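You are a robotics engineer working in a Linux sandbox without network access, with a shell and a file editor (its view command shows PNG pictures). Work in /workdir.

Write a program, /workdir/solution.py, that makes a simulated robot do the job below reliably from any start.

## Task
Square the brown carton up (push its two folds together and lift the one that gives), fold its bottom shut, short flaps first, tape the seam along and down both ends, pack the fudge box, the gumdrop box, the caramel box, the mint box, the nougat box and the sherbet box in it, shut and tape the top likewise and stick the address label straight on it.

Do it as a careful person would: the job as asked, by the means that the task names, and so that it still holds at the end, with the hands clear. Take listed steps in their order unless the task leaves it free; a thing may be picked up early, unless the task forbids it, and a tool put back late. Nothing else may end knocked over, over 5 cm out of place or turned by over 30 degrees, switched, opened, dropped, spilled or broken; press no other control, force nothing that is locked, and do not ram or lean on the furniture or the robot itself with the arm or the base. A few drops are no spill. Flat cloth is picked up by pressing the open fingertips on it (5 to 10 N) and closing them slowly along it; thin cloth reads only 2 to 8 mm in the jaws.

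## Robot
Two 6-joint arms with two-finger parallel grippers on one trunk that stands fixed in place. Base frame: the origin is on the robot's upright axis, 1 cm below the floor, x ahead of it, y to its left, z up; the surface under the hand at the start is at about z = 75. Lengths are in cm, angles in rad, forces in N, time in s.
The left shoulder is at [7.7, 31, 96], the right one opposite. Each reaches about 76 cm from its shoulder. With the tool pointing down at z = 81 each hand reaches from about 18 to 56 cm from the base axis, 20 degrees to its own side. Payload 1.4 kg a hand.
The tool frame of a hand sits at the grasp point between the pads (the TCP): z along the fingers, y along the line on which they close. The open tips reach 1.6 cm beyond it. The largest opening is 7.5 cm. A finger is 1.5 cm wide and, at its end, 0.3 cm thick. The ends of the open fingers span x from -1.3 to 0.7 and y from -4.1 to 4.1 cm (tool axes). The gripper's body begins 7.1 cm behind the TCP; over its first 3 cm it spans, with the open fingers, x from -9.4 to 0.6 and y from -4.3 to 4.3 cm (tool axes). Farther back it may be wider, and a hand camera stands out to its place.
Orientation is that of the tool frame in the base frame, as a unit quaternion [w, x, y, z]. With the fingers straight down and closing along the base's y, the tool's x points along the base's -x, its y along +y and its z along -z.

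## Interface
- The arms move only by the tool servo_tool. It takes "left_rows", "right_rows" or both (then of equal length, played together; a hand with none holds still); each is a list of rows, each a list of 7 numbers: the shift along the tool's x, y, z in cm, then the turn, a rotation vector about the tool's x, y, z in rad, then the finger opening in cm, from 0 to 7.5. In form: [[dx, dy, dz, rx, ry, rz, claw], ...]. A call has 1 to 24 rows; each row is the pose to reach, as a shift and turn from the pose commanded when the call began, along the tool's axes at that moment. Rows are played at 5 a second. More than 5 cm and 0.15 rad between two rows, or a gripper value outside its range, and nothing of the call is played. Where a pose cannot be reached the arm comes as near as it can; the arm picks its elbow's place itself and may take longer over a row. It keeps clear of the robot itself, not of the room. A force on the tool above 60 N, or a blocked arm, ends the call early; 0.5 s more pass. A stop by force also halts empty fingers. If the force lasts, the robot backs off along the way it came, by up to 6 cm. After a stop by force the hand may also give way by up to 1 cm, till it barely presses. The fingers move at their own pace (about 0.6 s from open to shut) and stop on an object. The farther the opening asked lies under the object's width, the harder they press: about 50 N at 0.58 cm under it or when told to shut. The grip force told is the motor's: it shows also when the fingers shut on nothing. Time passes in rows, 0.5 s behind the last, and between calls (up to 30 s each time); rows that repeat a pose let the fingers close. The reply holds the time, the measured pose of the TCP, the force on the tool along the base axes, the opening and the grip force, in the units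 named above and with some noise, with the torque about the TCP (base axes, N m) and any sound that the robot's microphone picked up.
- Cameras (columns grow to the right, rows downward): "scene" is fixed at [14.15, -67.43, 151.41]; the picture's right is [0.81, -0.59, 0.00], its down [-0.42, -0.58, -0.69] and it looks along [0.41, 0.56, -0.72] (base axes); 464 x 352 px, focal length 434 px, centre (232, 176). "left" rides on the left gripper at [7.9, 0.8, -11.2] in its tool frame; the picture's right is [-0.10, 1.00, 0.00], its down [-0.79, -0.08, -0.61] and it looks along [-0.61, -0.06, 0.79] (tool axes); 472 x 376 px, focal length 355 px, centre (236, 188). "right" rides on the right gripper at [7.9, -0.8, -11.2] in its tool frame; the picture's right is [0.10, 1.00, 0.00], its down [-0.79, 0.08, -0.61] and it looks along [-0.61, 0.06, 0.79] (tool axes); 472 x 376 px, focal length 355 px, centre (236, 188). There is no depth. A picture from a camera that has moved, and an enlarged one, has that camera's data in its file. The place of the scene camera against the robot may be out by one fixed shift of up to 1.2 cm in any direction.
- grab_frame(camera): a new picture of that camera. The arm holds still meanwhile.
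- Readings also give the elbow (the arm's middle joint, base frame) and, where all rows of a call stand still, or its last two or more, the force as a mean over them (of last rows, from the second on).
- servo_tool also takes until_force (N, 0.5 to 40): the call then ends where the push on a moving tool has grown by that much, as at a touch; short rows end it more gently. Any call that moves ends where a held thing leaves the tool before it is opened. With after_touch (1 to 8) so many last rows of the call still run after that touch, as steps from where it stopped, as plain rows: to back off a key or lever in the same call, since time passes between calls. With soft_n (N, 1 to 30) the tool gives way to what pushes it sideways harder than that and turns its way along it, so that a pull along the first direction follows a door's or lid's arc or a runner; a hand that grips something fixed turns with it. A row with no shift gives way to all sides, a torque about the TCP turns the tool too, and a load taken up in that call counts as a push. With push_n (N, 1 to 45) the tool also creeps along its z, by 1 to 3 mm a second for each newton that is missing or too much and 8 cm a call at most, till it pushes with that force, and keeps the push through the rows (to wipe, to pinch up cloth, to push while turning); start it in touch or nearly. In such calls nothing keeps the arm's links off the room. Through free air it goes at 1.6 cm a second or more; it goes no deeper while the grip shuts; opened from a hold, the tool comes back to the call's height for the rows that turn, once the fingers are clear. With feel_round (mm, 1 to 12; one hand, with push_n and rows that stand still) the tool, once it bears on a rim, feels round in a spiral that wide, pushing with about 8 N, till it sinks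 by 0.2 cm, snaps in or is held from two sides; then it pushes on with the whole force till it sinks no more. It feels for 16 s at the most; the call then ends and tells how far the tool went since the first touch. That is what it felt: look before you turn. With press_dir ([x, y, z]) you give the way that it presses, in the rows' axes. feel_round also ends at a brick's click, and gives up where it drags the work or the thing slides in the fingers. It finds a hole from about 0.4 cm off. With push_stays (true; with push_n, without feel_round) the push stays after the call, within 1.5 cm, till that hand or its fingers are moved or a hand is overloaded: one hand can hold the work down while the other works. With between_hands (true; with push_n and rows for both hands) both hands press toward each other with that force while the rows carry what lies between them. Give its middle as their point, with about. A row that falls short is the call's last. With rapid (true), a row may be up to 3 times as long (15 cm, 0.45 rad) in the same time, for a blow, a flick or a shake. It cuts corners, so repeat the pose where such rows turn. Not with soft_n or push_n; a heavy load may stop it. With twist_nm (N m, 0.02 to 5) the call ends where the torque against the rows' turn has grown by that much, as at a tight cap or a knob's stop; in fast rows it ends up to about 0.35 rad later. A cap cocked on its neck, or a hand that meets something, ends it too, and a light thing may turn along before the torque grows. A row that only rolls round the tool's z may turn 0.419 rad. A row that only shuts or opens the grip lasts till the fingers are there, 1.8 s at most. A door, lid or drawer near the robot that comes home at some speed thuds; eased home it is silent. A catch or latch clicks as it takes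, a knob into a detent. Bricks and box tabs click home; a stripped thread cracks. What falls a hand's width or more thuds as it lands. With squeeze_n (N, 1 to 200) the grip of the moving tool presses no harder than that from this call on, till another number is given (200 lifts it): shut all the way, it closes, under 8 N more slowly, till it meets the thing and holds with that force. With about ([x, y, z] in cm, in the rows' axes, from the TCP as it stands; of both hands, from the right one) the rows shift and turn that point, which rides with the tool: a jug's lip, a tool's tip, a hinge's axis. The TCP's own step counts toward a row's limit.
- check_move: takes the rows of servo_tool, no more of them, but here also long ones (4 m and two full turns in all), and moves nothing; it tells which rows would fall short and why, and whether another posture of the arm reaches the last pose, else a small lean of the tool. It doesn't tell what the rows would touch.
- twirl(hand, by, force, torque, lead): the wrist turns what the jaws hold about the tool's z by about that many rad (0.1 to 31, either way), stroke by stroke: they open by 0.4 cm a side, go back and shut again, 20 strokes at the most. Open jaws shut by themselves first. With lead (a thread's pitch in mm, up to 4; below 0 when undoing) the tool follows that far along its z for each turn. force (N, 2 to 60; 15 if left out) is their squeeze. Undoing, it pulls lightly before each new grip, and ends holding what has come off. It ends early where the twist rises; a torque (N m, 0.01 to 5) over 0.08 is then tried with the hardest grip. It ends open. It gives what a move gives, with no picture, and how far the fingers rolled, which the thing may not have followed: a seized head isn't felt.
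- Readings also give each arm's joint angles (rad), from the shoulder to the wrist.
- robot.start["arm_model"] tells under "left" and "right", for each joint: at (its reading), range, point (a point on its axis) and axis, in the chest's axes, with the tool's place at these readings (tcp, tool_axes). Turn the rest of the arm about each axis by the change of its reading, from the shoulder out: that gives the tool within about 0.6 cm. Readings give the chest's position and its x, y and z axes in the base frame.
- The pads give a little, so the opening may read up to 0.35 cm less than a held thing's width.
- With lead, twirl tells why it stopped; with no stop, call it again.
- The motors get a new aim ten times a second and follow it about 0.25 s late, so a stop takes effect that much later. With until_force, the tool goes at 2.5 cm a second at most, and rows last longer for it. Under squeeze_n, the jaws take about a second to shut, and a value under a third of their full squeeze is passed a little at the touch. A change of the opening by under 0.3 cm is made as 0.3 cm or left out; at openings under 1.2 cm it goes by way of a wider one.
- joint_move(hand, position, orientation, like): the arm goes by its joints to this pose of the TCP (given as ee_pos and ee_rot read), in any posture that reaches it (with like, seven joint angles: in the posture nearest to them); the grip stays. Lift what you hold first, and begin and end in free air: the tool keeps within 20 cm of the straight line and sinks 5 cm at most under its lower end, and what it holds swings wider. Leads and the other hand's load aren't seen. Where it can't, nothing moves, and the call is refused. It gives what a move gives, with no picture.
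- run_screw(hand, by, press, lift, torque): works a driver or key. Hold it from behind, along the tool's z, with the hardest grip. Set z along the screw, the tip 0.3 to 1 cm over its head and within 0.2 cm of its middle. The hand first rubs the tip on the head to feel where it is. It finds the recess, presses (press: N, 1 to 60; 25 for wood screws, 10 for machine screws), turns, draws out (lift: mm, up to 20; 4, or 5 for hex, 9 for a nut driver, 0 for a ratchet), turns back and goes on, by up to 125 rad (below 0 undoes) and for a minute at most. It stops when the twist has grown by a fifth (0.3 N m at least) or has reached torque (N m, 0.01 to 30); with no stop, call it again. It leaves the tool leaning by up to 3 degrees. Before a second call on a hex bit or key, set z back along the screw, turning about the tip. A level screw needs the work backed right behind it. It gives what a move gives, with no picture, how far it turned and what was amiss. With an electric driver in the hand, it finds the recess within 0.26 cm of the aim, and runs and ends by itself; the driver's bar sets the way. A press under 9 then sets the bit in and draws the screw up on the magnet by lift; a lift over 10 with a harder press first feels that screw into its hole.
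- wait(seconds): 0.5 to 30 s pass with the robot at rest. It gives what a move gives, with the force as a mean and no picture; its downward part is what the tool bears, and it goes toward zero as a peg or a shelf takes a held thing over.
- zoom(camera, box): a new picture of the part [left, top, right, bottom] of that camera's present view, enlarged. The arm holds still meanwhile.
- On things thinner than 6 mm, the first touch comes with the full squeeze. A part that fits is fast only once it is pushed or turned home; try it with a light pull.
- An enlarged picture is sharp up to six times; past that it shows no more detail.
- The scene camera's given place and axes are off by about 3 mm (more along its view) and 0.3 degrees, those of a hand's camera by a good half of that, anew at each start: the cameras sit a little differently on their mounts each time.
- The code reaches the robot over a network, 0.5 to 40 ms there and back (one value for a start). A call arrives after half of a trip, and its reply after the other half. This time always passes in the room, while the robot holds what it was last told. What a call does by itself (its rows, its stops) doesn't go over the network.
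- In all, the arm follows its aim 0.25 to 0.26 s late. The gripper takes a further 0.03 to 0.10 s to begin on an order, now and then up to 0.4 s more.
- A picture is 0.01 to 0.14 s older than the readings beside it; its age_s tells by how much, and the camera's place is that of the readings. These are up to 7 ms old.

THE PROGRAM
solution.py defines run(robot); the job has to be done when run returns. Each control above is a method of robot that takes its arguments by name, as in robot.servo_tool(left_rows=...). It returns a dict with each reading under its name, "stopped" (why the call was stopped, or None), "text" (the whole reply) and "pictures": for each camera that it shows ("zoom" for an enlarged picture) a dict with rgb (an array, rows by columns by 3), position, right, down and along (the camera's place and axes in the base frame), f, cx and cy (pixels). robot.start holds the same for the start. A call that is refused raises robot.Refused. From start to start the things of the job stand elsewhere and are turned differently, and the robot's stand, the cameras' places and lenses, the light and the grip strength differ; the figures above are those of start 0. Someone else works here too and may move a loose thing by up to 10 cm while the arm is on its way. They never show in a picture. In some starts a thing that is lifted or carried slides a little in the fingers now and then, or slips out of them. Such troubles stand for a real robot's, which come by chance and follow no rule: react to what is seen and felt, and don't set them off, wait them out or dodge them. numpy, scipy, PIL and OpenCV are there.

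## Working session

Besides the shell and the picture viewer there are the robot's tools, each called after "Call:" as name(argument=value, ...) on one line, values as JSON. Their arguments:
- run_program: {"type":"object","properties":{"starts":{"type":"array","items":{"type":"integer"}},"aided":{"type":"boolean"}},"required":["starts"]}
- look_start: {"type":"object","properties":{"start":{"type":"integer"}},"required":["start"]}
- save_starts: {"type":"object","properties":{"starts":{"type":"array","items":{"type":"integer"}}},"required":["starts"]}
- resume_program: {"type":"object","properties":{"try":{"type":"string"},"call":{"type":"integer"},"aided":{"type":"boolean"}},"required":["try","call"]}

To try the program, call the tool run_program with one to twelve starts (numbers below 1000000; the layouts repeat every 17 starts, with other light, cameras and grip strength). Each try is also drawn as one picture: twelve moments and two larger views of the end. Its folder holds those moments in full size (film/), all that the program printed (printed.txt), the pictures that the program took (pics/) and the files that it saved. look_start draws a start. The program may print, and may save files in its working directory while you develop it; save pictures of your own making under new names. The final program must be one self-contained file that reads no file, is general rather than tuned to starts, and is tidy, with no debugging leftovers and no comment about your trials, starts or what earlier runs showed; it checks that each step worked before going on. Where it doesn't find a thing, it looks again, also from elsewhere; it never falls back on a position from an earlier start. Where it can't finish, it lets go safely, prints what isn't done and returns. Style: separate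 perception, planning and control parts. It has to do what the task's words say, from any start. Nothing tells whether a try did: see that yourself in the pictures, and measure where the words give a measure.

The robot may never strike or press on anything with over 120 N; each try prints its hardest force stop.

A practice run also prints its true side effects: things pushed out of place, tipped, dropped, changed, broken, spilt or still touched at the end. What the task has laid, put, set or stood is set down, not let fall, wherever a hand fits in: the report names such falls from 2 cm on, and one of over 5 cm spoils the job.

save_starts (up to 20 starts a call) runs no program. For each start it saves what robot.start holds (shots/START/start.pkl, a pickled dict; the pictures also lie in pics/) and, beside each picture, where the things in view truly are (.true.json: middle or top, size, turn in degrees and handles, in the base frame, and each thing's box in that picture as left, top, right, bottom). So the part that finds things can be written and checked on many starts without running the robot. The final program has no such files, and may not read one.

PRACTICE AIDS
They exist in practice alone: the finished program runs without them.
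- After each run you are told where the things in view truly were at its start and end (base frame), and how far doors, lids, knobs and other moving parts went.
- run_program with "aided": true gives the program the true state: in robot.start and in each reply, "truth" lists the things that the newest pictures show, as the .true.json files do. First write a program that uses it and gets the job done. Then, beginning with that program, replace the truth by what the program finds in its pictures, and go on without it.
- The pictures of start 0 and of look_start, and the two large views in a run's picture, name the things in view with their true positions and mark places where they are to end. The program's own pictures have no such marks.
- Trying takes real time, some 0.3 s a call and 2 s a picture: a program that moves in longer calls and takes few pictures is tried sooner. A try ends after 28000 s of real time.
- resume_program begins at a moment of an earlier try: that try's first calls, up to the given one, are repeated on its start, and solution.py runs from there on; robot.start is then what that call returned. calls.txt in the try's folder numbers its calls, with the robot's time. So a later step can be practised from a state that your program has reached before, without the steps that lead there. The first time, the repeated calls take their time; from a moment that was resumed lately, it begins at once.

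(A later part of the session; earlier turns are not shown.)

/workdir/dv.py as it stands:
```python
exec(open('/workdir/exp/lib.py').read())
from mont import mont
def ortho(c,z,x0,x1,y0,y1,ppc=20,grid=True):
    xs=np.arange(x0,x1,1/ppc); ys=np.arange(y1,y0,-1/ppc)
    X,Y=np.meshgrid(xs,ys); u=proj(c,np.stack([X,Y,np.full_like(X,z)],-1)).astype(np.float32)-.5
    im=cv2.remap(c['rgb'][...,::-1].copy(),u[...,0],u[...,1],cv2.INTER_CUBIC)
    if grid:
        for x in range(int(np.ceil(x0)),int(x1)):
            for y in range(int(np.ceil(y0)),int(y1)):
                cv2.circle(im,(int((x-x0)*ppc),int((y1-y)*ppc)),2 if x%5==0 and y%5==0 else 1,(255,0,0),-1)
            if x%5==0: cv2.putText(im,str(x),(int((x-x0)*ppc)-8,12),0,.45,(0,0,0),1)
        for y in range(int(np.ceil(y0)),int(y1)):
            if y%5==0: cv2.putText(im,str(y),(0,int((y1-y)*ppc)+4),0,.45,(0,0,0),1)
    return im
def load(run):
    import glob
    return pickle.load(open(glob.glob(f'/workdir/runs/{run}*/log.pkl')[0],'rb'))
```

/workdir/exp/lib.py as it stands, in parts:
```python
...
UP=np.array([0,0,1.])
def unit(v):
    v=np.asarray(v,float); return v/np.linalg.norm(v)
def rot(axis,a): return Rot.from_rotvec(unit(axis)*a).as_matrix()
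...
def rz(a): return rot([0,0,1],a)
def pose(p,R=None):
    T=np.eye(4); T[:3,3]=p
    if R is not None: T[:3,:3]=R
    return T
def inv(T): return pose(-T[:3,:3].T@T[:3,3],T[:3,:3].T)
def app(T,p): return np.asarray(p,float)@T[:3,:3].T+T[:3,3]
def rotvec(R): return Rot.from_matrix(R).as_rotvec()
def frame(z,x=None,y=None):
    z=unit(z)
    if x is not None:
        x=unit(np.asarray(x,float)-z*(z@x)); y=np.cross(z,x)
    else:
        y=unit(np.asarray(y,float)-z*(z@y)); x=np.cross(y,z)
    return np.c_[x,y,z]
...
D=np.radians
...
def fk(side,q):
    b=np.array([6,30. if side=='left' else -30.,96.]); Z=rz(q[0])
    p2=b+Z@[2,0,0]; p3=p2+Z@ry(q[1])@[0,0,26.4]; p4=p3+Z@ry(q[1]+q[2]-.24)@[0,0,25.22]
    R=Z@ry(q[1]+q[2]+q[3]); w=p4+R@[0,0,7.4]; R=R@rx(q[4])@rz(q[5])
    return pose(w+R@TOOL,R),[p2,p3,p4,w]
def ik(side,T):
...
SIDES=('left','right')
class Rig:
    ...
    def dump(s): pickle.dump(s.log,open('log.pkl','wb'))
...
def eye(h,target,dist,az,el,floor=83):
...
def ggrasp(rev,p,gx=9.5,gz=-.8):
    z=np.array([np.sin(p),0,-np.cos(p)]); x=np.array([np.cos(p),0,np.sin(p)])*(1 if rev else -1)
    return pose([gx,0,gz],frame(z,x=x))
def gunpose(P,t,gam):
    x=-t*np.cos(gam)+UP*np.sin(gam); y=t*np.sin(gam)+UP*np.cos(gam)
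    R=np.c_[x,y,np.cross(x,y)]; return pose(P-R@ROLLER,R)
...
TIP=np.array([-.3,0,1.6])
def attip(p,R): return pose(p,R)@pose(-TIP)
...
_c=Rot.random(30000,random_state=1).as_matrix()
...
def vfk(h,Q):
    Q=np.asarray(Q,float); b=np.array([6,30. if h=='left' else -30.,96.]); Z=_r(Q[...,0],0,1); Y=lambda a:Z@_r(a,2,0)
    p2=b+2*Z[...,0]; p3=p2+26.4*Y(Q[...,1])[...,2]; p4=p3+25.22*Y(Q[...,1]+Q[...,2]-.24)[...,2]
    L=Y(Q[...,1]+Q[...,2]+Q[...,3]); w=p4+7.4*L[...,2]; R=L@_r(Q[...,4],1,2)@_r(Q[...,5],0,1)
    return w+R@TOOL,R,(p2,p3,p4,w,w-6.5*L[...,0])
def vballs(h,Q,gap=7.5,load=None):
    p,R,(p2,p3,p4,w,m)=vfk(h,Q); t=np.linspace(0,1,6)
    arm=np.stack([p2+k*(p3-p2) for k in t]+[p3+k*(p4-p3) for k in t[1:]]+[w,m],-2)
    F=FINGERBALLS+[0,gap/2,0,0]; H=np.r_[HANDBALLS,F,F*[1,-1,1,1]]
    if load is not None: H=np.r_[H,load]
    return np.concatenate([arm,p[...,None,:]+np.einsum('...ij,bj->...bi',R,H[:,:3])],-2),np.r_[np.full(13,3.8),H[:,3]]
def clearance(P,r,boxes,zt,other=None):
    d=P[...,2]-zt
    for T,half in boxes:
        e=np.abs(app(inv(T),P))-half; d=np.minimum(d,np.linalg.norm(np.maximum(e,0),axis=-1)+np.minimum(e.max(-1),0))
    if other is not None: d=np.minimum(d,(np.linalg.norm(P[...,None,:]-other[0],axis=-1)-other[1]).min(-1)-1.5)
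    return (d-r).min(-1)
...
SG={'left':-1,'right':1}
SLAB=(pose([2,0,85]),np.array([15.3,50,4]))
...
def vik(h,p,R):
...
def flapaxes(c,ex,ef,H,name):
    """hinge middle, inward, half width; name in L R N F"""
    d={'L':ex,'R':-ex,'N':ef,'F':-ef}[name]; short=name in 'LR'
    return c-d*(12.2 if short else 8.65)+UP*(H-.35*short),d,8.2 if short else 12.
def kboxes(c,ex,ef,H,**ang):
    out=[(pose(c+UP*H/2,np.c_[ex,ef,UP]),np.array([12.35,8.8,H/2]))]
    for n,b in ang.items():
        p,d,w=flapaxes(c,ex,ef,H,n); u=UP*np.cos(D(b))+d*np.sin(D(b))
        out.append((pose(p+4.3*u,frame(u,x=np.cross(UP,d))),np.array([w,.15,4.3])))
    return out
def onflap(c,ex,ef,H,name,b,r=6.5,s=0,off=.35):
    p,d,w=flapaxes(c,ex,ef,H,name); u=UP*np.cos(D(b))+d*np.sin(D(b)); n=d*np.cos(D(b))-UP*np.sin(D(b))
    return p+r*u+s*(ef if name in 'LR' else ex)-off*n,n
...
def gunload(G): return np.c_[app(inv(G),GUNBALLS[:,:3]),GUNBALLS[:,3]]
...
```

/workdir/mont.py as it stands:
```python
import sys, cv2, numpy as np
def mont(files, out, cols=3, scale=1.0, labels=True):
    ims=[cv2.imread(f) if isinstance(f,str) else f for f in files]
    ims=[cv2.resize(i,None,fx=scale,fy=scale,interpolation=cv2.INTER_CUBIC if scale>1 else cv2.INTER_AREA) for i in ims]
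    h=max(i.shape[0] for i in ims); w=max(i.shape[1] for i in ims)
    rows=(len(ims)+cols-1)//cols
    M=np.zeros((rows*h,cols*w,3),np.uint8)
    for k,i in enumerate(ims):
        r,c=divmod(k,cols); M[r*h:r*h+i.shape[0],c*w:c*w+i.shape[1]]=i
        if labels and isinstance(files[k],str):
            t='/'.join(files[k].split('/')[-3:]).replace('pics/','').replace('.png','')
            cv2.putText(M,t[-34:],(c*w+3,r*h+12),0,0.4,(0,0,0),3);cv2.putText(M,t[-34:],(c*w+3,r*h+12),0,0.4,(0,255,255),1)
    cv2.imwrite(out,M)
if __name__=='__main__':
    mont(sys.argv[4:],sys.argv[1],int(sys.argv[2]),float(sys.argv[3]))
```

```bash
cd /workdir; cat > tmp/cam.py <<'E'
import sys; sys.path.insert(0,'/workdir')
from dv import *
from scipy.optimize import least_squares
import itertools
CORN=np.array(list(itertools.product((-.5,.5),repeat=3)))
def campose(p): return pose(p['position'],np.c_[p['right'],p['down'],p['along']])
def truecam(l):
    p=l['pic']; C=campose(p); B=[]
    for n,t in l['truth'].items():
        if n.endswith(' box'):
            b=np.array(t['box'],float); ok=np.array([b[0]>1,b[1]>1,b[2]<p['rgb'].shape[1]-1,b[3]<p['rgb'].shape[0]-1])
            if ok.all(): B.append((app(pose(t['centre'],rz(D(t['yaw']))),CORN*t['size']),b))
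    if len(B)<4: return None
    X=lambda x:C@pose(x[:3],Rot.from_rotvec(x[3:6]).as_matrix())
    def res(x):
        Ci=inv(X(x)); out=[]
        for P,b in B:
            q=app(Ci,P); u=q[:,:2]/q[:,2:]*p['f']+[p['cx'],p['cy']]; out.append(np.r_[u.min(0),u.max(0)]-b)
        return np.concatenate(out)
    r=least_squares(res,np.zeros(6),loss='soft_l1'); return X(r.x),np.sqrt(np.mean(r.fun**2)),len(B)
if __name__=='__main__':
    L=load(sys.argv[1]); rows=[]
    for l in L:
        if 'pic' not in l or l['cam'] not in SIDES: continue
        o=truecam(l)
        if not o: continue
        h=l['cam']; C=campose(l['pic']); T=l['T'][h]; Tt=o[0]@inv(C)@T; E=inv(T)@Tt; q=l['q'][h]
        dq=ik(h,Tt)[0]-ik(h,T)[0]; rows.append((q,dq,E,T))
        print('%.1f %d'%o[1:],np.degrees(q).round(0),'dp',(Tt[:3,3]-T[:3,3]).round(1),'rt',np.degrees(rotvec(E[:3,:3])).round(1),'dq',np.degrees(dq).round(1))
    pickle.dump(rows,open('/workdir/tmp/cam.pkl','wb'))
E
python3 tmp/cam.py 039
```

```text
Traceback (most recent call last):
  File "/workdir/tmp/cam.py", line 25, in <module>
    o=truecam(l)
  File "/workdir/tmp/cam.py", line 11, in truecam
    b=np.array(t['box'],float); ok=np.array([b[0]>1,b[1]>1,b[2]<p['rgb'].shape[1]-1,b[3]<p['rgb'].shape[0]-1])
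               ~^^^^^^^
KeyError: 'box'
```

```bash
cd /workdir; python3 - <<'E'
from dv import *
L=load('039'); print(L[0]['truth']['mint box'], L[0]['pic'].keys())
E
ls runs/039_start5/pics | head -8; cat runs/039_start5/pics/$(ls runs/039_start5/pics | grep json | head -1) | head -c 600
```

```text
{'name': 'mint box', 'centre': [41.8, 18.7, 74.2], 'size': [4.8, 7.5, 2.4], 'yaw': 125.0, 'tilt': 0, 'foot_top_z': [73.0, 75.4]} dict_keys(['position', 'right', 'down', 'along', 'f', 'cx', 'cy', 'age_s', 'rgb'])
000_left.json
000_left.png
000_right.json
000_right.png
000_scene.json
000_scene.png
002_left.json
002_left.png
{"position": [20.51, 18.44, 111.52], "right": [0.0979, 0.9952, 0.0053], "down": [0.7826, -0.0803, 0.6173], "along": [0.6148, -0.0562, -0.7867], "f": 354.6, "cx": 236.0, "cy": 188.0, "age_s": 0.032}
```

```bash
cd /workdir; python3 mont.py tmp/m.png 3 1.0 $(ls runs/039_start5/pics/*left.png | sed -n '2,10p')
```

```text
(no output)
```

View /workdir/tmp/m.png

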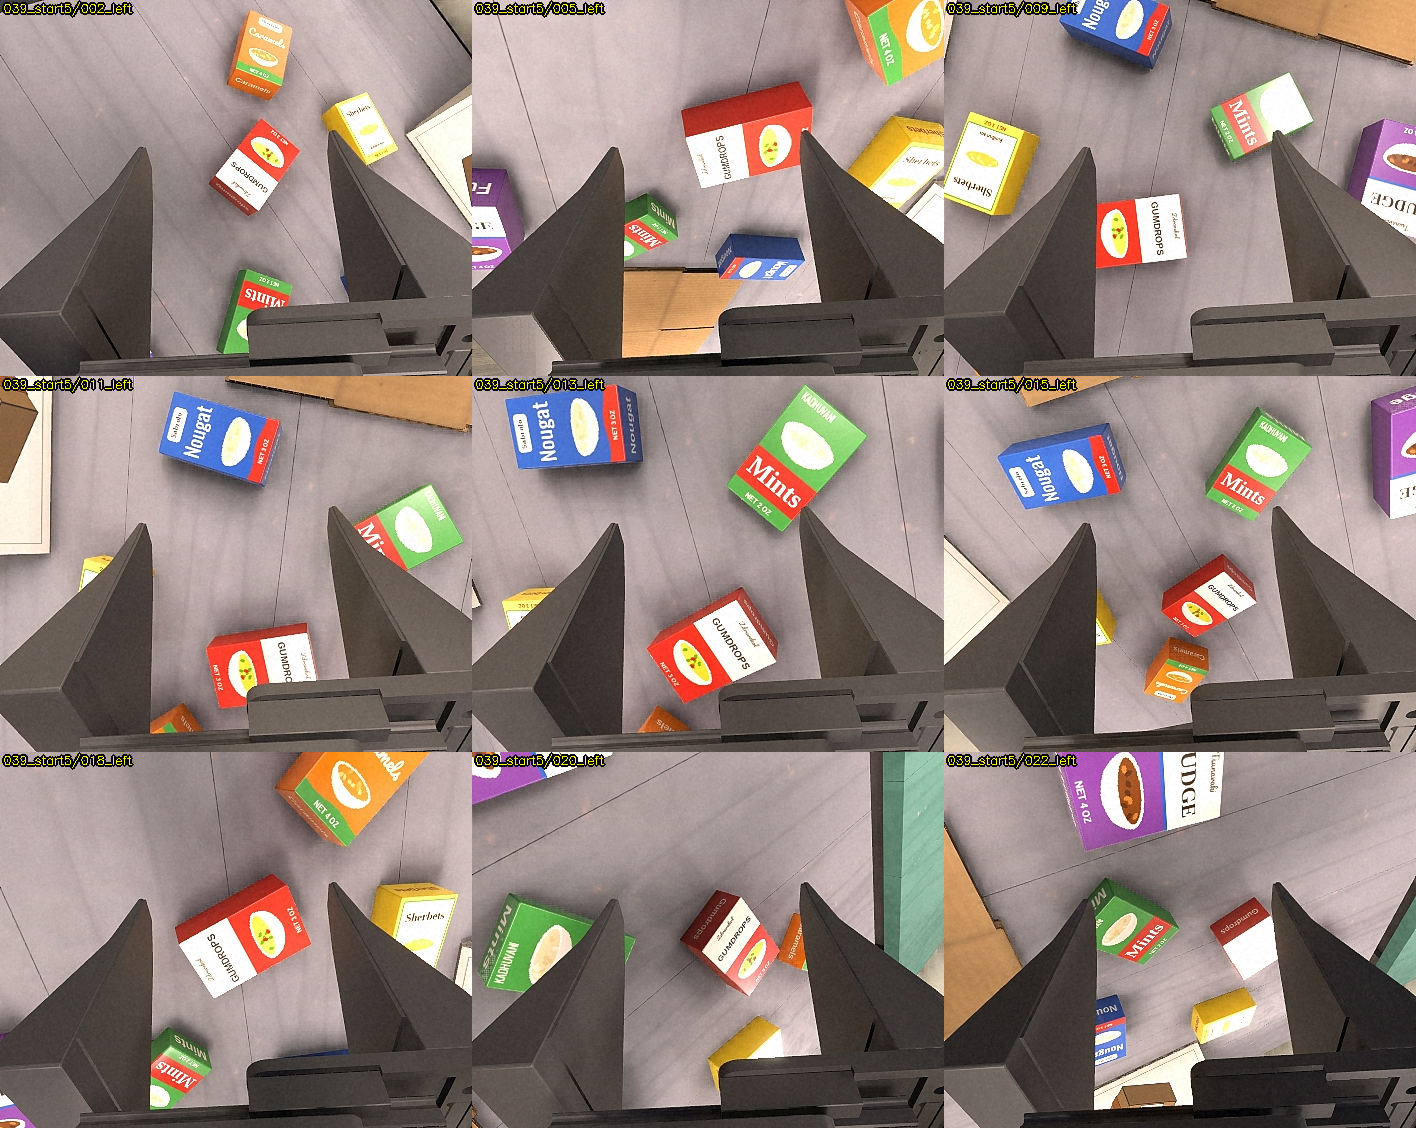

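```bash
cd /workdir; cat > tmp/cam.py <<'E'
import sys; sys.path.insert(0,'/workdir')
from dv import *
from scipy.optimize import least_squares,minimize
from scipy.ndimage import map_coordinates,gaussian_filter
from scipy.spatial import ConvexHull
import itertools
CORN=np.array(list(itertools.product((-.5,.5),repeat=3)))
def campose(p): return pose(p['position'],np.c_[p['right'],p['down'],p['along']])
def px(p,C,P):
    q=app(inv(C),P); return q[...,:2]/q[...,2:]*p['f']+[p['cx'],p['cy']]
def samp(I,u): return map_coordinates(I,[u[...,1]-.5,u[...,0]-.5],order=1,mode='nearest')
def truecam(l,boxes,mask,vis=None):
    p=l['pic']; C=campose(p); T=l['T'][l['cam']]; im=p['rgb'].astype(float)
    lg=np.log(im+8); ch=lg-lg.mean(2,keepdims=True); ch=ch-np.median(ch[~mask],0); sat=np.linalg.norm(ch,axis=2); fg=np.clip((sat-.1)/.2,0,1)
    X=lambda x:T@pose(x[:3],Rot.from_rotvec(x[3:6]).as_matrix())@inv(T)@C
    P,Q=[],[]
    for B in boxes:
        u=px(p,C,B); 
        if (app(inv(C),B)[:,2]<5).any(): continue
        v=ConvexHull(u).vertices
        for a,b in zip(v,np.roll(v,-1)):
            for t in np.linspace(.12,.88,8): P.append(B[a]+t*(B[b]-B[a])); Q.append(unit(B[b]-B[a]))
    P,Q=np.array(P),np.array(Q)
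    def geo(x):
        u=px(p,X(x),P); d=px(p,X(x),P+.1*Q)-u; d/=np.linalg.norm(d,axis=1)[:,None]; n=np.c_[d[:,1],-d[:,0]]
        ok=(u>3).all(1)&(u<[469,373]).all(1)&(samp(mask*1.,u)<.1); return u,n,ok
    x=np.zeros(6)
    for s in (16,8,4):
        F=gaussian_filter(fg*~mask,s)
        def cost(y):
            u,n,ok=geo(np.r_[y[:3]*10,y[3:]]); return -((samp(F,u-n*s)-samp(F,u+n*s))*ok).sum()+300*(y[:3]**2).sum()
        x=minimize(cost,x,method='Powell',options=dict(xtol=1e-2,ftol=1e-3,direc=np.eye(6)*.02)).x
    x[:3]*=10; I=[gaussian_filter(lg[...,k],.7) for k in range(3)]
    for w in (7,4,3,2):
        u,n,ok=geo(x); o=np.arange(-w,w+.1,.25); U=u[:,None]+o[:,None]*n[:,None]
        gr=np.sqrt(sum((samp(i,U+n[:,None]*.7)-samp(i,U-n[:,None]*.7))**2 for i in I)); j=gr.argmax(1); ok&=gr.max(1)>.12; tgt=U[np.arange(len(u)),j]
        r=least_squares(lambda x:((px(p,X(x),P)-tgt)*n).sum(1)[ok],x,loss='cauchy',f_scale=.7); x=r.x
    if vis is not None:
        im=p['rgb'][...,::-1].copy()
        for a in px(p,X(x),P)[ok]: cv2.circle(im,tuple(int(v) for v in a),1,(255,255,0),-1)
        vis.append(im)
    return X(x),np.median(np.abs(r.fun)),ok.sum()
if __name__=='__main__':
    L=[l for l in load(sys.argv[1]) if 'pic' in l and l['cam'] in SIDES]; rows=[]; T={}
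    for l in L: T.update(l['truth'])
    boxes=[app(pose(t['centre'],rz(D(t['yaw']))),CORN*np.array(t['size'])[[1,0,2]]) for n,t in T.items() if n.endswith(' box')] if len(sys.argv)>2 else [app(pose(t['centre'],rz(D(t['yaw']))),CORN*t['size']) for n,t in T.items() if n.endswith(' box')]
    mask=cv2.dilate((np.percentile([l['pic']['rgb'].max(2) for l in L],80,axis=0)<125).astype(np.uint8),np.ones((5,5)))>0; vis=[]
    for l in L:
        o=truecam(l,boxes,mask,vis)
        h=l['cam']; C=campose(l['pic']); T=l['T'][h]; Tt=o[0]@inv(C)@T; E=inv(T)@Tt; q=l['q'][h]
        dq=ik(h,Tt)[0]-ik(h,T)[0]; rows.append((q,dq,E,T,o[1],o[2]))
        print('%.1f %d'%o[1:],np.degrees(q).round(0),'dp',(Tt[:3,3]-T[:3,3]).round(1),'rt',np.degrees(rotvec(E[:3,:3])).round(1),'dq',np.degrees(dq).round(1))
    pickle.dump(rows,open('/workdir/tmp/cam.pkl','wb')); mont(vis[:6],'/workdir/tmp/m.png',3,.8)
E
python3 tmp/cam.py 039
```

```text
0.3 163 [-30.  -1. 141.  12. -50.  95.] dp [ 0.4  0.4 -0.4] rt [1.3 0.5 1.9] dq [ 1.1  1.7 -0.6 -0.4 -0.1  2. ]
0.5 166 [ 10.  26. 104.  40.  13.  87.] dp [-0.1 -0.4 -0.4] rt [ 2.2  0.4 -0.1] dq [-0.7  1.9 -2.1  2.4 -0.4 -0.3]
0.5 180 [ 15.  28.  99.  52.  41. -89.] dp [ 0.2 -0.3 -0.4] rt [-2.2 -0.3 -1.3] dq [-0.6  2.3 -2.7  2.7 -0.3 -0.2]
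0.6 118 [  1.  31.  96.  38.  31. -99.] dp [ 0.4  0.3 -0.2] rt [-2.1 -0.  -1.7] dq [ 0.5  2.5 -3.8  4.1  0.4  0.1]
0.4 149 [  3.  31. 102.  40.  26. -74.] dp [ 0.3 -0.1 -0.2] rt [-3.2  0.6 -0.9] dq [-0.3  3.1 -4.8  5.2 -0.3  0.3]
0.5 226 [-18.  31.  81.  63.   1. -88.] dp [ 0.1  0.5 -0.3] rt [-2.1 -0.7  0.3] dq [ 0.4  2.  -2.7  2.8 -0.7  0.6]
0.5 128 [ -0.  25. 108.  29.  -9.  92.] dp [-0.2 -0.3 -0.6] rt [1.7 0.3 0.4] dq [-0.7  1.4 -1.   1.4 -0.6 -0.5]
0.3 129 [-28.  45.  85.  70. -36. -22.] dp [0.6 0.4 0.4] rt [-1.3  1.5  1.4] dq [ 0.6  2.5 -4.1  3.5 -0.8  0.7]
0.5 174 [-34.  13. 121.  45. -25. -31.] dp [0.3 0.8 0.1] rt [-1.4  1.4  1. ] dq [ 1.3  1.2 -1.3  1.7 -0.5  1.5]
0.5 151 [ 19.  41.  96.  56.  49. -38.] dp [ 0.4 -0.5 -0. ] rt [-1.6  0.7 -0.7] dq [-1.1  1.5 -2.6  2.3 -0.6 -0.5]
0.5 208 [ -6.   3. 114.  51.  -9.  42.] dp [ 0.1  0.3 -0.2] rt [1.5 1.9 0.6] dq [ 0.4  2.3 -2.   2.1 -0.1  0.7]
0.4 113 [-27.  53.  69.  68. -45.  58.] dp [0.7 0.6 0.4] rt [1.6 0.3 1.7] dq [ 1.1  2.  -4.6  3.6  0.4  1.8]
0.5 184 [-14.  13. 114.  45. -11.  10.] dp [ 0.   0.3 -0. ] rt [0.2 2.3 1.2] dq [ 0.4  2.  -2.3  2.6 -0.2  1.1]
0.4 183 [-19.  12. 119.  39. -28.  18.] dp [ 0.2  0.4 -0.1] rt [0.3 2.  1.1] dq [ 0.7  1.9 -2.   2.1 -0.3  0.7]
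0.5 168 [-18.  34.  89.  60. -20.  -1.] dp [0.3 0.1 0.2] rt [-0.9  1.9  1.4] dq [-0.1  2.2 -3.5  3.3 -0.8  0.5]
0.5 186 [-17.   6. 132.  24.  -0. -45.] dp [ 0.   0.2 -0.3] rt [-2.4  1.3  0.5] dq [-0.   2.2 -2.4  2.8 -0.8  0.4]
0.3 200 [ 21.   6. 128.  26.  48. -87.] dp [ 0.6 -0.3 -0.5] rt [-2.2  0.  -1.8] dq [-0.9  2.8 -2.5  2.2 -0.4 -0.5]
0.4 207 [ 20.  25. 100.  67.  41. -29.] dp [0.7 0.1 0.2] rt [-1.8  2.2 -1.4] dq [-0.5  3.9 -5.5  4.9 -0.4  0.3]
0.4 157 [ -1.  23. 114.  30.  18. -66.] dp [ 0.1  0.1 -0.4] rt [-2.4  0.3 -0.4] dq [-0.1  2.  -2.6  3.1 -0.7  0.2]
0.4 170 [-20.  21. 113.  38. -12. -41.] dp [ 0.1  0.5 -0.1] rt [-2.1  1.5  0.7] dq [ 0.5  2.  -2.7  3.2 -0.5  0.7]
0.5 195 [ 16.  30.  93.  57.  41. -89.] dp [ 0.4 -0.6 -0.1] rt [-2.1 -1.2 -0.9] dq [-1.3  1.8 -3.3  3.1 -1.2 -0.8]
0.6 153 [-30.  39.  96.  44. -54.  90.] dp [0.5 0.6 0.1] rt [1.2 0.1 1.8] dq [ 1.   0.7 -1.5  1.3 -0.1  2. ]
0.6 215 [  -5.   25.   82.   67.   18. -103.] dp [-0.   0.1 -0.4] rt [-2.  -0.9 -0.2] dq [ 0.   2.1 -2.5  2.8 -0.5  0.6]
0.3 212 [-34.  10. 119.  48. -42.  16.] dp [0.4 0.5 0.3] rt [0.  1.9 1.8] dq [ 1.1  1.5 -1.9  1.9 -0.5  1.6]
0.4 214 [ 14.  29.  87.  69.  39. -66.] dp [ 0.6 -0.1 -0.1] rt [-2.6  0.7 -1.2] dq [-0.5  3.8 -5.3  4.6 -0.3  0.3]
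0.5 134 [ 4. 31. 93. 58.  3. 35.] dp [ 0.1 -0.   0. ] rt [1.2 2.1 0.1] dq [-0.2  2.5 -3.5  3.3 -0.2  0. ]
0.5 186 [ 13.  21. 107.  38.  14. 100.] dp [-0.1 -0.5 -0.6] rt [ 2.4 -0.1 -0.2] dq [-0.8  1.9 -1.8  2.2 -0.5 -0.5]
0.5 194 [ 17.  28. 100.  62.  40. -31.] dp [ 0.6 -0.2  0.1] rt [-2.   2.1 -0.9] dq [-0.9  3.4 -5.1  4.6 -0.5  0.3]
0.4 113 [-6. 51. 64. 63. -6. 91.] dp [-0.1 -0.  -0.1] rt [1.9 0.8 0.3] dq [-0.3  2.  -3.3  3.2 -0.9 -0.2]
0.4 109 [-14.  40.  87.  50. -22.  78.] dp [ 0.4  0.1 -0. ] rt [3.2 1.7 1.7] dq [-0.1  3.8 -6.1  6.1 -1.   0.2]
0.3 166 [ 28.  45.  98.  34.  71. -96.] dp [ 0.8 -0.6 -0.3] rt [-1.5 -0.6 -2.2] dq [-1.3  1.7 -2.9  2.1 -0.4 -1.7]
0.4 146 [ 16.  43.  81.  67.  35. -35.] dp [ 0.5 -0.1 -0. ] rt [-1.9  1.5 -1. ] dq [-0.6  3.3 -5.2  4.4 -0.5 -0.1]
0.4 190 [  5. -10. 144.  10.  32. -99.] dp [ 0.6  0.3 -0.4] rt [-2.8 -0.6 -1.8] dq [ 0.5  3.4 -3.5  3.7  0.1  0.5]
0.3 198 [  6.   1. 119.  36.  34. -98.] dp [ 0.4  0.  -0.5] rt [-2.5 -0.5 -1.3] dq [-0.1  2.8 -2.9  3.  -0.2  0.2]
0.5 192 [ -1.  17.  94.  67.   6. -14.] dp [0.3 0.2 0.2] rt [-1.   2.4  0.1] dq [ 0.2  3.  -4.1  3.7 -0.4  0.5]
0.4 130 [-1. 43. 76. 58.  1. 97.] dp [-0.1 -0.2 -0.1] rt [2.  0.5 0.3] dq [-0.5  1.8 -2.8  3.  -0.8 -0.2]
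```

```bash
cd /workdir; cat > tmp/cam2.py <<'E'
import sys; sys.path.insert(0,'/workdir')
from dv import *
from scipy.optimize import least_squares
rows=pickle.load(open('/workdir/tmp/cam.pkl','rb')); h=sys.argv[1]
for q,dq,E,T,*_ in rows[:12]:
    Z=rz(q[0]).T; F=fk(h,q)[0]; print(np.degrees(q).round(0),'fk-T',(F[:3,3]-T[:3,3]).round(2),np.degrees(rotvec(F[:3,:3]@T[:3,:3].T)).round(1),'r',np.degrees(Z@T[:3,:3]@rotvec(E[:3,:3])).round(1),'p',(Z@T[:3,:3]@E[:3,3]).round(1))
def fit(name,n,f):
    def res(x):
        out=[]
        for q,dq,E,T,*_ in rows:
            U=f(x,q,T)@pose(x[:3],Rot.from_rotvec(x[3:6]).as_matrix()); e=inv(T@E)@U; out.append(np.r_[e[:3,3]/.15,np.degrees(rotvec(e[:3,:3]))/.3])
        return np.r_[np.concatenate(out),x[:3]/.2,np.degrees(x[3:6])/.2,x[6:]*.1]
    r=least_squares(res,np.zeros(6+n)); e=r.fun[:len(rows)*6].reshape(-1,6); print(name,'rms p',(e[:,:3].std(0)*.15).round(2),'r',(e[:,3:].std(0)*.3).round(2),r.x[:3].round(2),np.degrees(r.x[3:]).round(2))
dj=lambda q,d,T:fk(h,q+d)[0]@inv(fk(h,q)[0])@T
fit('joint',6,lambda x,q,T:dj(q,x[6:12],T))
def rotonly(x,q,T):
    U=dj(q,x[6:12],T); U[:3,3]=T[:3,3]+x[12:15]; return U
fit('rot about tcp',9,rotonly)
def base(x,q,T): return pose(x[12:15]*57.3,Rot.from_rotvec(x[15:18]).as_matrix())@dj(q,x[6:12],T)
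fit('joint+base',12,base)
def grav(x,q,T):
    p,R,(p2,p3,p4,w,m)=vfk(h,q); u=rz(q[0])[:,0]; a=lambda P,o:(P-o)@u/30; c=(p+w)/2
    return dj(q,x[6:12]+[0,x[12]*(a(p3,p2)+a(c,p2)),x[13]*a(c,p3),x[14]*a(c,p4),x[15]*(c-w)@rz(q[0])[:,1]/30,0],T)
fit('joint+grav',10,grav)
E
python3 tmp/cam2.py left
```

```text
[-30.  -1. 141.  12. -50.  95.] fk-T [-0.01  0.   -0.  ] [ 0.1  0.1 -0. ] r [0.7 2.2 0.1] p [ 0.1  0.6 -0.4]
[ 10.  26. 104.  40.  13.  87.] fk-T [0.05 0.01 0.08] [0.1 0.  0. ] r [ 0.3  2.2 -0.4] p [-0.1 -0.4 -0.4]
[ 15.  28.  99.  52.  41. -89.] fk-T [-0.03  0.01  0.01] [-0.1  0.1  0. ] r [ 0.3  2.5 -0.4] p [ 0.2 -0.4 -0.4]
[  1.  31.  96.  38.  31. -99.] fk-T [-0.01 -0.01  0.02] [-0.1  0.   0. ] r [-0.4  2.7  0.3] p [ 0.4  0.3 -0.2]
[  3.  31. 102.  40.  26. -74.] fk-T [-0.03 -0.01 -0.03] [-0.   0.1  0. ] r [ 0.4  3.3 -0.6] p [ 0.2 -0.1 -0.2]
[-18.  31.  81.  63.   1. -88.] fk-T [ 0.04 -0.04  0.06] [-0.1 -0.1 -0.1] r [ 0.8  2.1 -0.2] p [-0.1  0.5 -0.3]
[ -0.  25. 108.  29.  -9.  92.] fk-T [ 0.02 -0.02  0.04] [ 0. -0. -0.] r [ 0.4  1.7 -0. ] p [-0.2 -0.3 -0.6]
[-28.  45.  85.  70. -36. -22.] fk-T [-0.02  0.04  0.01] [ 0.  -0.1  0. ] r [ 0.6  2.4 -0.2] p [0.4 0.6 0.4]
[-34.  13. 121.  45. -25. -31.] fk-T [-0.02  0.02 -0.01] [-0.1 -0.1  0. ] r [ 0.5  2.1 -0.1] p [-0.2  0.8  0.1]
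[ 19.  41.  96.  56.  49. -38.] fk-T [-0.01  0.02  0.01] [-0.1  0.1  0. ] r [ 0.6  1.5 -0.9] p [ 0.2 -0.6 -0. ]
[ -6.   3. 114.  51.  -9.  42.] fk-T [ 0.02 -0.01  0.02] [-0.  -0.1 -0. ] r [ 0.2  2.4 -0.2] p [ 0.   0.3 -0.2]
[-27.  53.  69.  68. -45.  58.] fk-T [-0.    0.05 -0.01] [-0.  0.  0.] r [-0.6  2.3 -0.1] p [0.4 0.8 0.4]
joint rms p [0.24 0.29 0.18] r [0.41 0.39 0.32] [-0.24 -0.05  0.7 ] [-0.22  0.04  0.   -0.01  1.24 -3.14  4.28 -0.42  0.22]
rot about tcp rms p [0.23 0.26 0.25] r [0.37 0.37 0.32] [-0.21 -0.05  0.69] [-0.08  0.04  0.   -0.45  0.81  0.81  0.81 -0.45 -0.14  5.4   8.63 29.12]
joint+base rms p [0.15 0.14 0.13] r [0.38 0.36 0.31] [-0.12 -0.1   0.11] [-0.1   0.04  0.01  0.31 -0.19  0.84  1.77 -0.67 -0.03  0.79 -0.22  0.39 -0.27  0.04 -0.68]
joint+grav rms p [0.21 0.25 0.16] r [0.43 0.41 0.3 ] [-0.21 -0.04  0.68] [-0.19  0.06  0.   -0.01  2.02 -3.27  4.25 -0.43  0.22 -0.44  0.06  1.38 -0.01]
```

```bash
cd /workdir
cat > tmp/s6.py <<'E'
import sys; sys.path.insert(0,'/workdir')
from dv import *
from dv import _c
zt=73.5
C=_c[_c[:,2,2]<-np.cos(D(55))][:2500]
def gunq(c,ex,H,W,G):
    T=np.array([gunpose(c+s*ex+(H+z)*UP,-ex,D(g))@G for s,z,g in W]); return vik('right',T[:,:3,3],T[:,:3,:3])
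def best(h,p,Rs,others,gap,box):
    q,m=vik(h,p-Rs@TIP,Rs); k=m>.12
    if not k.any(): return -9
    P,r=vballs(h,q[k],gap); keep=np.ones(len(r),bool); keep[[23,28,24,29]]=False
    d=np.min([clearance(P,r,[],0,o) for o in others],0); d[clearance(P[:,keep],r[keep],box,zt)<0]=-9; return d.max()
for tilt in (0,15):
 G=ggrasp(1,D(tilt),10); L=gunload(G)
 for yaw in (-45,-55,-65,-75):
  for cx,cy in ((42,-10),(42,2),(46,-10),(46,2)):
    out=f'{tilt} {yaw} {cx},{cy:3}'
    for H in (18.75,10.6):
        c=np.array([cx,cy,zt]); ex=rz(D(yaw))[:,0]; ef=np.cross(UP,ex); k=(c,ex,ef,H); B=kboxes(*k)
        q1,m1=gunq(c,ex,H,[(15,-6,-102),(13.6,-6,-102),(13,1.5,-102),(4,1.5,-90)],G)
        q2,m2=gunq(c,ex,H,[(3,1.5,-90),(-5,1.5,-70),(-11,1.5,-45),(-14.5,0,-45),(-13.6,-6,-45),(-17,-6,-45)],G)
        o1=[vballs('right',q,2.2,L) for q in q1]; o2=[vballs('right',q,2.2,L) for q in q2]
        sl=min(clearance(P[4:],r[4:],[SLAB],zt) for P,r in o1+o2)
        R1=np.array([frame(ex*np.sin(a)-UP*np.cos(a),y=sg*ef) for a in D(np.arange(0,46,5)) for sg in (1,-1)])
        d1=best('left',c+(H+.35)*UP-8*ex,R1,o1,7.5,B)
        d2=max((best('left',c+(H+.35)*UP+s*ex+6.5*ef,C,o2[3:],0,B),s) for s in (-8,-4,0,4,8))
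        out+=f' | gun {m1.min():5.2f} {m2.min():5.2f} slab {sl:4.1f} h1 {d1:4.1f} h2 {d2[0]:4.1f}@{d2[1]:2}'
    print(out)
E
python3 tmp/s6.py
```

```text
0 -45 42,-10 | gun  0.57  0.55 slab  5.5 h1  8.6 h2  4.0@-8 | gun  0.51  0.13 slab -1.0 h1  8.6 h2  4.8@-4
0 -45 42,  2 | gun  0.80  0.68 slab  5.5 h1  8.6 h2 -0.8@-8 | gun  0.50  0.39 slab -1.0 h1  8.6 h2  1.1@-8
0 -45 46,-10 | gun  0.58  0.56 slab  7.0 h1  8.6 h2  3.7@-8 | gun  0.58  0.15 slab  2.1 h1  8.6 h2  3.9@-8
0 -45 46,  2 | gun  0.85  0.69 slab  7.0 h1  8.6 h2 -0.9@-4 | gun  0.59  0.41 slab  2.1 h1  8.6 h2  1.6@-8
0 -55 42,-10 | gun  0.71  0.59 slab  6.0 h1  8.6 h2  0.8@-8 | gun  0.42  0.25 slab  0.8 h1  8.6 h2  2.3@-8
0 -55 42,  2 | gun  0.75  0.68 slab  6.0 h1  8.6 h2 -1.8@-8 | gun  0.41  0.54 slab  0.8 h1  8.6 h2 -0.7@-8
0 -55 46,-10 | gun  0.73  0.60 slab  8.1 h1  8.6 h2  0.3@-8 | gun  0.49  0.27 slab  2.1 h1  8.6 h2  1.1@-8
0 -55 46,  2 | gun  0.79  0.76 slab  8.1 h1  8.6 h2 -1.5@-8 | gun  0.49  0.56 slab  2.1 h1  8.6 h2  0.2@-8
0 -65 42,-10 | gun  0.71  0.60 slab  7.2 h1  8.6 h2 -2.2@-8 | gun  0.34  0.37 slab  2.1 h1  8.6 h2  0.6@-4
0 -65 42,  2 | gun  0.70  0.55 slab  7.2 h1  8.6 h2 -3.4@-8 | gun  0.34  0.55 slab  2.1 h1  8.6 h2 -3.1@-8
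0 -65 46,-10 | gun  0.75  0.68 slab  9.9 h1  8.6 h2 -2.7@-8 | gun  0.40  0.40 slab  2.1 h1  8.6 h2 -0.6@-8
0 -65 46,  2 | gun  0.75  0.48 slab  9.9 h1  8.6 h2 -3.5@-8 | gun  0.40  0.57 slab  2.1 h1  8.6 h2 -2.1@-8
0 -75 42,-10 | gun  0.54  0.49 slab  9.2 h1  8.6 h2 -3.1@-8 | gun  0.29  0.47 slab  2.1 h1  8.6 h2 -0.9@-8
0 -75 42,  2 | gun  0.55  0.04 slab  9.2 h1  8.6 h2 -2.2@-4 | gun  0.29  0.13 slab  2.1 h1  8.6 h2 -1.9@ 0
0 -75 46,-10 | gun  0.68  0.57 slab 10.2 h1  8.6 h2 -4.3@-8 | gun  0.33  0.54 slab  2.1 h1  8.6 h2 -2.0@-8
0 -75 46,  2 | gun  0.69 -0.05 slab  7.0 h1  8.6 h2 -2.0@-4 | gun  0.34  0.03 slab  2.1 h1  8.6 h2 -0.3@ 0
15 -45 42,-10 | gun  0.58  0.63 slab  7.6 h1  8.6 h2  4.0@-8 | gun  0.58  0.63 slab -0.3 h1  8.6 h2  4.8@-4
15 -45 42,  2 | gun  0.84  0.62 slab  7.6 h1  8.6 h2 -1.6@-8 | gun  0.84  0.62 slab -0.3 h1  8.6 h2 -1.2@-8
15 -45 46,-10 | gun  0.53  0.74 slab  8.0 h1  8.6 h2  3.7@-8 | gun  0.59  0.66 slab  0.7 h1  8.6 h2  3.9@-8
15 -45 46,  2 | gun  0.59  0.70 slab  8.0 h1  8.6 h2 -1.3@-8 | gun  0.83  0.70 slab  0.7 h1  8.6 h2  0.3@-8
15 -55 42,-10 | gun  0.70  0.53 slab  7.8 h1  8.6 h2  0.8@-8 | gun  0.70  0.53 slab -0.3 h1  8.6 h2  2.3@-8
15 -55 42,  2 | gun  1.00  0.51 slab  7.8 h1  8.6 h2 -3.2@-8 | gun  0.95  0.51 slab -0.3 h1  8.6 h2 -3.0@-8
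15 -55 46,-10 | gun  0.72  0.62 slab  8.6 h1  8.6 h2  0.3@-8 | gun  0.72  0.62 slab  2.1 h1  8.6 h2  1.1@-8
15 -55 46,  2 | gun  0.97  0.48 slab  8.6 h1  8.6 h2 -4.0@-8 | gun  0.99  0.58 slab  2.1 h1  8.6 h2 -3.1@-8
15 -65 42,-10 | gun  0.84  0.44 slab  8.2 h1  8.6 h2 -2.9@-8 | gun  0.76  0.44 slab  1.2 h1  8.6 h2 -1.1@-8
15 -65 42,  2 | gun  0.94 -0.01 slab  8.2 h1  8.6 h2 -3.2@ 8 | gun  0.75  0.18 slab  1.2 h1  8.6 h2 -3.8@-8
15 -65 46,-10 | gun  0.87  0.51 slab  9.9 h1  8.6 h2 -3.5@-8 | gun  0.87  0.51 slab  2.1 h1  8.6 h2 -1.5@-8
15 -65 46,  2 | gun  1.10 -0.06 slab  9.4 h1  8.6 h2 -4.0@ 0 | gun  0.91  0.13 slab  2.1 h1  8.6 h2 -2.2@-4
15 -75 42,-10 | gun  0.79  0.35 slab  9.5 h1  8.6 h2 -4.8@-8 | gun  0.57  0.35 slab  2.1 h1  8.6 h2 -3.2@-8
15 -75 42,  2 | gun  0.79 -0.57 slab  7.5 h1  8.6 h2 -3.3@-4 | gun  0.57 -0.39 slab  2.0 h1  8.6 h2 -2.0@-4
15 -75 46,-10 | gun  0.93  0.41 slab 10.2 h1  8.6 h2 -4.9@-8 | gun  0.73  0.41 slab  2.1 h1  8.6 h2 -3.0@-8
15 -75 46,  2 | gun  0.93 -0.62 slab  9.0 h1  8.6 h2 -3.5@-4 | gun  0.73 -0.45 slab  1.9 h1  8.6 h2 -1.5@-4
```

```bash
cd /workdir; cat > tmp/s7.py <<'E'
import sys; sys.path.insert(0,'/workdir')
from dv import *
zt=73.5
def sole(k,h,sg,beta,f,az,roll=0,s0=6.):
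    c,ex,ef,H=k; d=rz(D(az))@(sg*ex)
    R=rot(d,D(roll))@frame(d*np.sin(D(beta))-UP*np.cos(D(beta)),x=d); return attip(c+s0*d+f*ef+(H-.5)*UP,R)
for yaw in (-45,-60,-75,-90):
  for cx,cy in ((38,-6),(44,-6),(44,4)):
    out=f'{yaw} {cx},{cy:3}'
    for H in (18.75,10.6):
        c=np.array([cx,cy,zt]); ex=rz(D(yaw))[:,0]; ef=np.cross(UP,ex); k=(c,ex,ef,H); out+=' |'
        for h in SIDES:
            for sg in (1,-1):
                out+=f' {h[0]}{sg:+d} %5.2f'%max(ik(h,sole(k,h,sg,43,0,az))[1] for az in (-15,0,15))
    print(out)
E
python3 tmp/s7.py; python3 mont.py tmp/m.png 2 1.5 $(ls runs/038_start13/pics/*zoom.png | tail -1) $(ls runs/028_start13/pics/*zoom.png | tail -3 | head -1)
```

```text
-45 38, -6 | l+1 -0.79 l-1 -0.97 r+1  0.45 r-1  0.43 | l+1 -0.79 l-1 -0.86 r+1  0.62 r-1  0.65
-45 44, -6 | l+1 -0.82 l-1 -1.38 r+1  0.46 r-1  0.20 | l+1 -0.82 l-1 -1.29 r+1  0.47 r-1  0.45
-45 44,  4 | l+1 -0.66 l-1 -0.71 r+1  0.31 r-1  0.19 | l+1 -0.66 l-1 -0.60 r+1  0.31 r-1  0.35
-60 38, -6 | l+1 -0.64 l-1 -0.91 r+1  0.45 r-1  0.43 | l+1 -0.64 l-1 -0.81 r+1  0.62 r-1  0.65
-60 44, -6 | l+1 -0.57 l-1 -1.28 r+1  0.46 r-1  0.36 | l+1 -0.57 l-1 -1.18 r+1  0.47 r-1  0.45
-60 44,  4 | l+1 -0.37 l-1 -0.67 r+1 -0.18 r-1  0.19 | l+1 -0.37 l-1 -0.52 r+1  0.11 r-1  0.35
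-75 38, -6 | l+1 -0.36 l-1 -0.77 r+1  0.14 r-1  0.43 | l+1 -0.36 l-1 -0.66 r+1  0.39 r-1  0.65
-75 44, -6 | l+1 -0.27 l-1 -1.11 r+1  0.09 r-1  0.36 | l+1 -0.27 l-1 -1.00 r+1  0.34 r-1  0.45
-75 44,  4 | l+1 -0.05 l-1 -0.59 r+1 -0.41 r-1  0.19 | l+1 -0.05 l-1 -0.44 r+1 -0.28 r-1  0.35
-90 38, -6 | l+1 -0.04 l-1 -0.57 r+1 -0.13 r-1  0.29 | l+1 -0.04 l-1 -0.44 r+1  0.11 r-1  0.29
-90 44, -6 | l+1  0.06 l-1 -0.88 r+1 -0.34 r-1  0.36 | l+1  0.06 l-1 -0.76 r+1 -0.03 r-1  0.36
-90 44,  4 | l+1  0.31 l-1 -0.48 r+1 -0.72 r-1  0.10 | l+1  0.31 l-1 -0.21 r+1 -0.60 r-1  0.10
```

View /workdir/tmp/m.png

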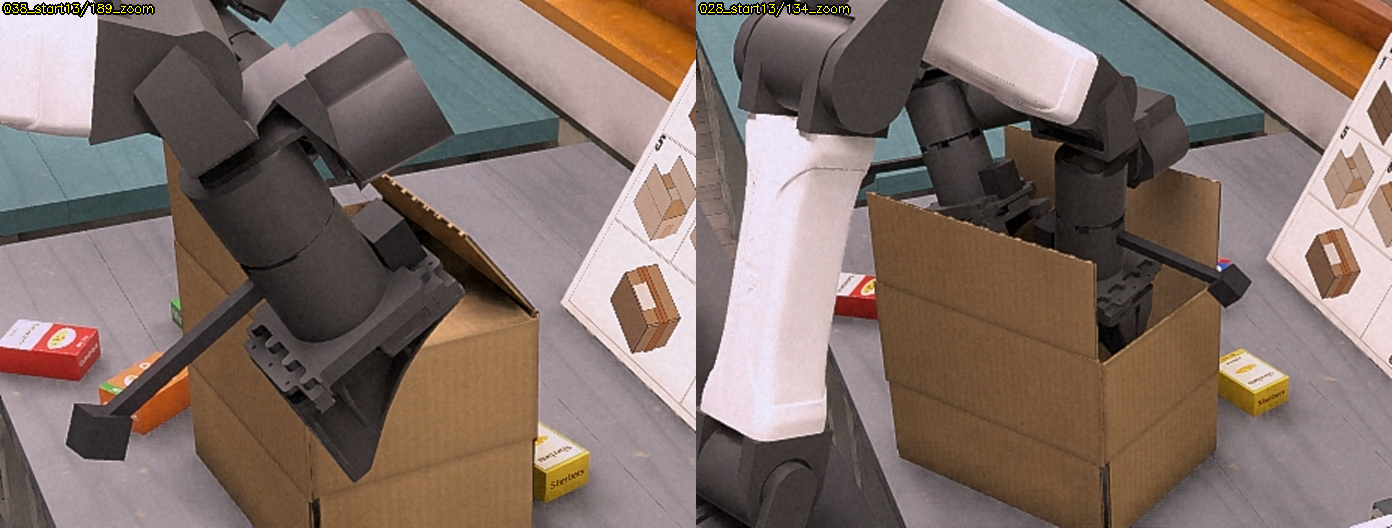

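```bash
cd /workdir; cat > tmp/s8.py <<'E'
import sys; sys.path.insert(0,'/workdir')
from dv import *
from dv import _c
zt=74
def vpinch(k,n,bs,P):
    p,d,w=flapaxes(*k,n); e=k[2] if n in 'LR' else k[1]; out=[]
    psi,s,sg,r=P.T[:,:,None]
    for b,back in bs:
        u=UP*np.cos(D(b))+d*np.sin(D(b)); nn=d*np.cos(D(b))-UP*np.sin(D(b))
        z=-u*np.cos(D(psi))+e*np.sin(D(psi)); y=sg*nn; out.append((p+r*u+s*e-back*z,np.stack([np.cross(y,z),y,z],-1)))
    return np.array([o[0] for o in out]),np.array([o[1] for o in out])
def foldbest(k,h,n,ang,top):
    S=(-7,-4,0,4,7) if n in 'LR' else (-11,-9,-5,0,5,9,11)
    P=np.array([(psi,s,sg,7.4) for psi in range(-90,91,10) for s in S for sg in (1,-1)],float)
    bs=[(0,4),(0,0),(top/3,0),(top*2/3,0),(top,0),(top*.6,4)]; p,R=vpinch(k,n,bs,P); q,m=vik(h,p,R); m=m.min(0); i=np.where(m>0)[0]
    if not len(i): return (-1,)
    B,r=vballs(h,q[:,i],1.); d=clearance(B[...,2:,:],r[2:],kboxes(*k,**ang)+[SLAB],zt).min(0)
    own=np.ones(len(r),bool); own[23:]=False
    for j,(b,_) in enumerate(bs): d=np.minimum(d,clearance(B[j][:,own],r[own],kboxes(*k,**{n:b})[1:],zt))
    sc=np.minimum(m[i],.1+.2*d); j=sc.argmax(); return (sc[j],*P[i[j],:3].astype(int))
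def push(k,h,n,b0):
    c,ex,ef,H=k; bs=(b0-12,25,55,85,110); C=_c[:15000]; pts=np.array([onflap(*k,n,b,6.3)[0] for b in bs])
    q,m=vik(h,pts[:,None]-C@TIP,C[None]); m=m.min(0); i=np.where(m>0)[0]; B,r=vballs(h,q[:,i],0); keep=np.ones(len(r),bool); keep[[0,1,23,28]]=False
    d=np.min([clearance(B[j][:,keep],r[keep],kboxes(*k,**{n:b},N=0,F=0)[1:]+[SLAB,(pose(c+25*UP-SG[h]*10*ex,np.c_[ex,ef,UP]),np.array([10.,9,40])),(pose(c+SG[h]*12.2*ex+H/2*UP,np.c_[ex,ef,UP]),np.array([.15,8.6,H/2]))],zt) for j,b in enumerate(bs)],0)
    return np.minimum(m[i],.1+.2*d).max()
f=lambda t:'%5.2f'%t[0]+('(%d,%d,%d)'%t[1:] if len(sys.argv)>1 and len(t)>1 else '')
for yaw in (-45,-60,-75,-90):
  for cx,cy in ((40,-8),(40,2),(45,-8),(45,2)):
    out=f'{yaw} {cx},{cy:3}'
    for H in (18.75,10.6):
        c=np.array([cx,cy,zt]); ex=rz(D(yaw))[:,0]; ef=np.cross(UP,ex); k=(c,ex,ef,H); out+=' |'
        if H>15: out+=' L'+f(max(foldbest(k,h,'L',dict(N=0,F=0,R=0),45) for h in SIDES))+' R'+f(max(foldbest(k,h,'R',dict(N=0,F=0,L=25),45) for h in SIDES))
        out+=' push %5.2f %5.2f'%(push(k,'left','L',25*(H>15)),push(k,'right','R',25*(H>15)))
        for a,b in ('FN','NF'): out+=f' {a}'+f(foldbest(k,'left',a,{b:0},72))+f(max(foldbest(k,h,b,{a:44},72) for h in SIDES))
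    print(out)
E
python3 tmp/s8.py
```

```text
-45 40, -8 | L 0.42 R 0.42 push  0.17  0.07 F 0.13 0.11 N 0.13 0.11 | push  0.12  0.05 F-0.21-0.06 N-0.06-0.23
-45 40,  2 | L 0.42 R 0.39 push  0.17  0.10 F 0.13 0.11 N 0.13 0.07 | push  0.12  0.06 F-0.21-0.06 N-0.06-0.23
-45 45, -8 | L 0.42 R 0.35 push  0.17  0.07 F 0.13 0.11 N 0.13 0.11 | push  0.12  0.02 F 0.01-0.00 N 0.13-0.02
-45 45,  2 | L 0.35 R 0.35 push  0.17  0.07 F 0.13 0.11 N 0.13 0.11 | push  0.12  0.02 F-0.16-0.02 N 0.13-0.23
-60 40, -8 | L 0.42 R 0.42 push  0.19  0.15 F 0.13 0.11 N 0.13 0.11 | push  0.12  0.06 F-0.16-0.02 N 0.13-0.22
-60 40,  2 | L 0.35 R 0.42 push  0.19  0.15 F 0.07 0.11 N 0.13 0.02 | push  0.12  0.11 F-0.31-0.02 N 0.13-0.23
-60 45, -8 | L 0.42 R 0.42 push  0.19  0.12 F 0.13 0.11 N 0.13 0.11 | push  0.12  0.05 F 0.05 0.11 N 0.13-0.02
-60 45,  2 | L 0.35 R 0.35 push  0.19  0.12 F 0.13 0.11 N 0.13 0.11 | push  0.12  0.10 F-0.31 0.11 N 0.13-0.23
-75 40, -8 | L 0.37 R 0.42 push  0.17  0.16 F 0.13 0.11 N 0.13 0.11 | push  0.11  0.09 F-0.16 0.11 N 0.13-0.23
-75 40,  2 | L 0.17 R 0.35 push  0.17  0.17 F 0.12 0.10 N 0.10 0.11 | push  0.11  0.12 F-0.31 0.10 N 0.10-0.18
-75 45, -8 | L 0.35 R 0.42 push  0.17  0.16 F 0.13 0.11 N 0.13 0.11 | push  0.11  0.08 F 0.04 0.11 N 0.13-0.02
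-75 45,  2 | L 0.16 R 0.35 push  0.17  0.16 F 0.13 0.10 N 0.10 0.11 | push  0.11  0.10 F 0.04 0.10 N 0.10 0.04
-90 40, -8 | L 0.35 R 0.35 push  0.19  0.18 F 0.13 0.10 N 0.10 0.11 | push  0.11  0.10 F 0.10 0.09 N 0.09 0.10
-90 40,  2 | L 0.27 R 0.16 push  0.19  0.18 F 0.09 0.01 N-0.12 0.11 | push  0.11  0.11 F 0.09 0.03 N-0.09 0.10
-90 45, -8 | L 0.28 R 0.35 push  0.19  0.18 F 0.11 0.10 N 0.10 0.11 | push  0.11  0.10 F 0.13 0.10 N 0.10 0.11
-90 45,  2 | L 0.34 R 0.16 push  0.19  0.18 F 0.01 0.01 N-0.12 0.11 | push  0.11  0.11 F 0.13 0.01 N-0.12 0.11
```

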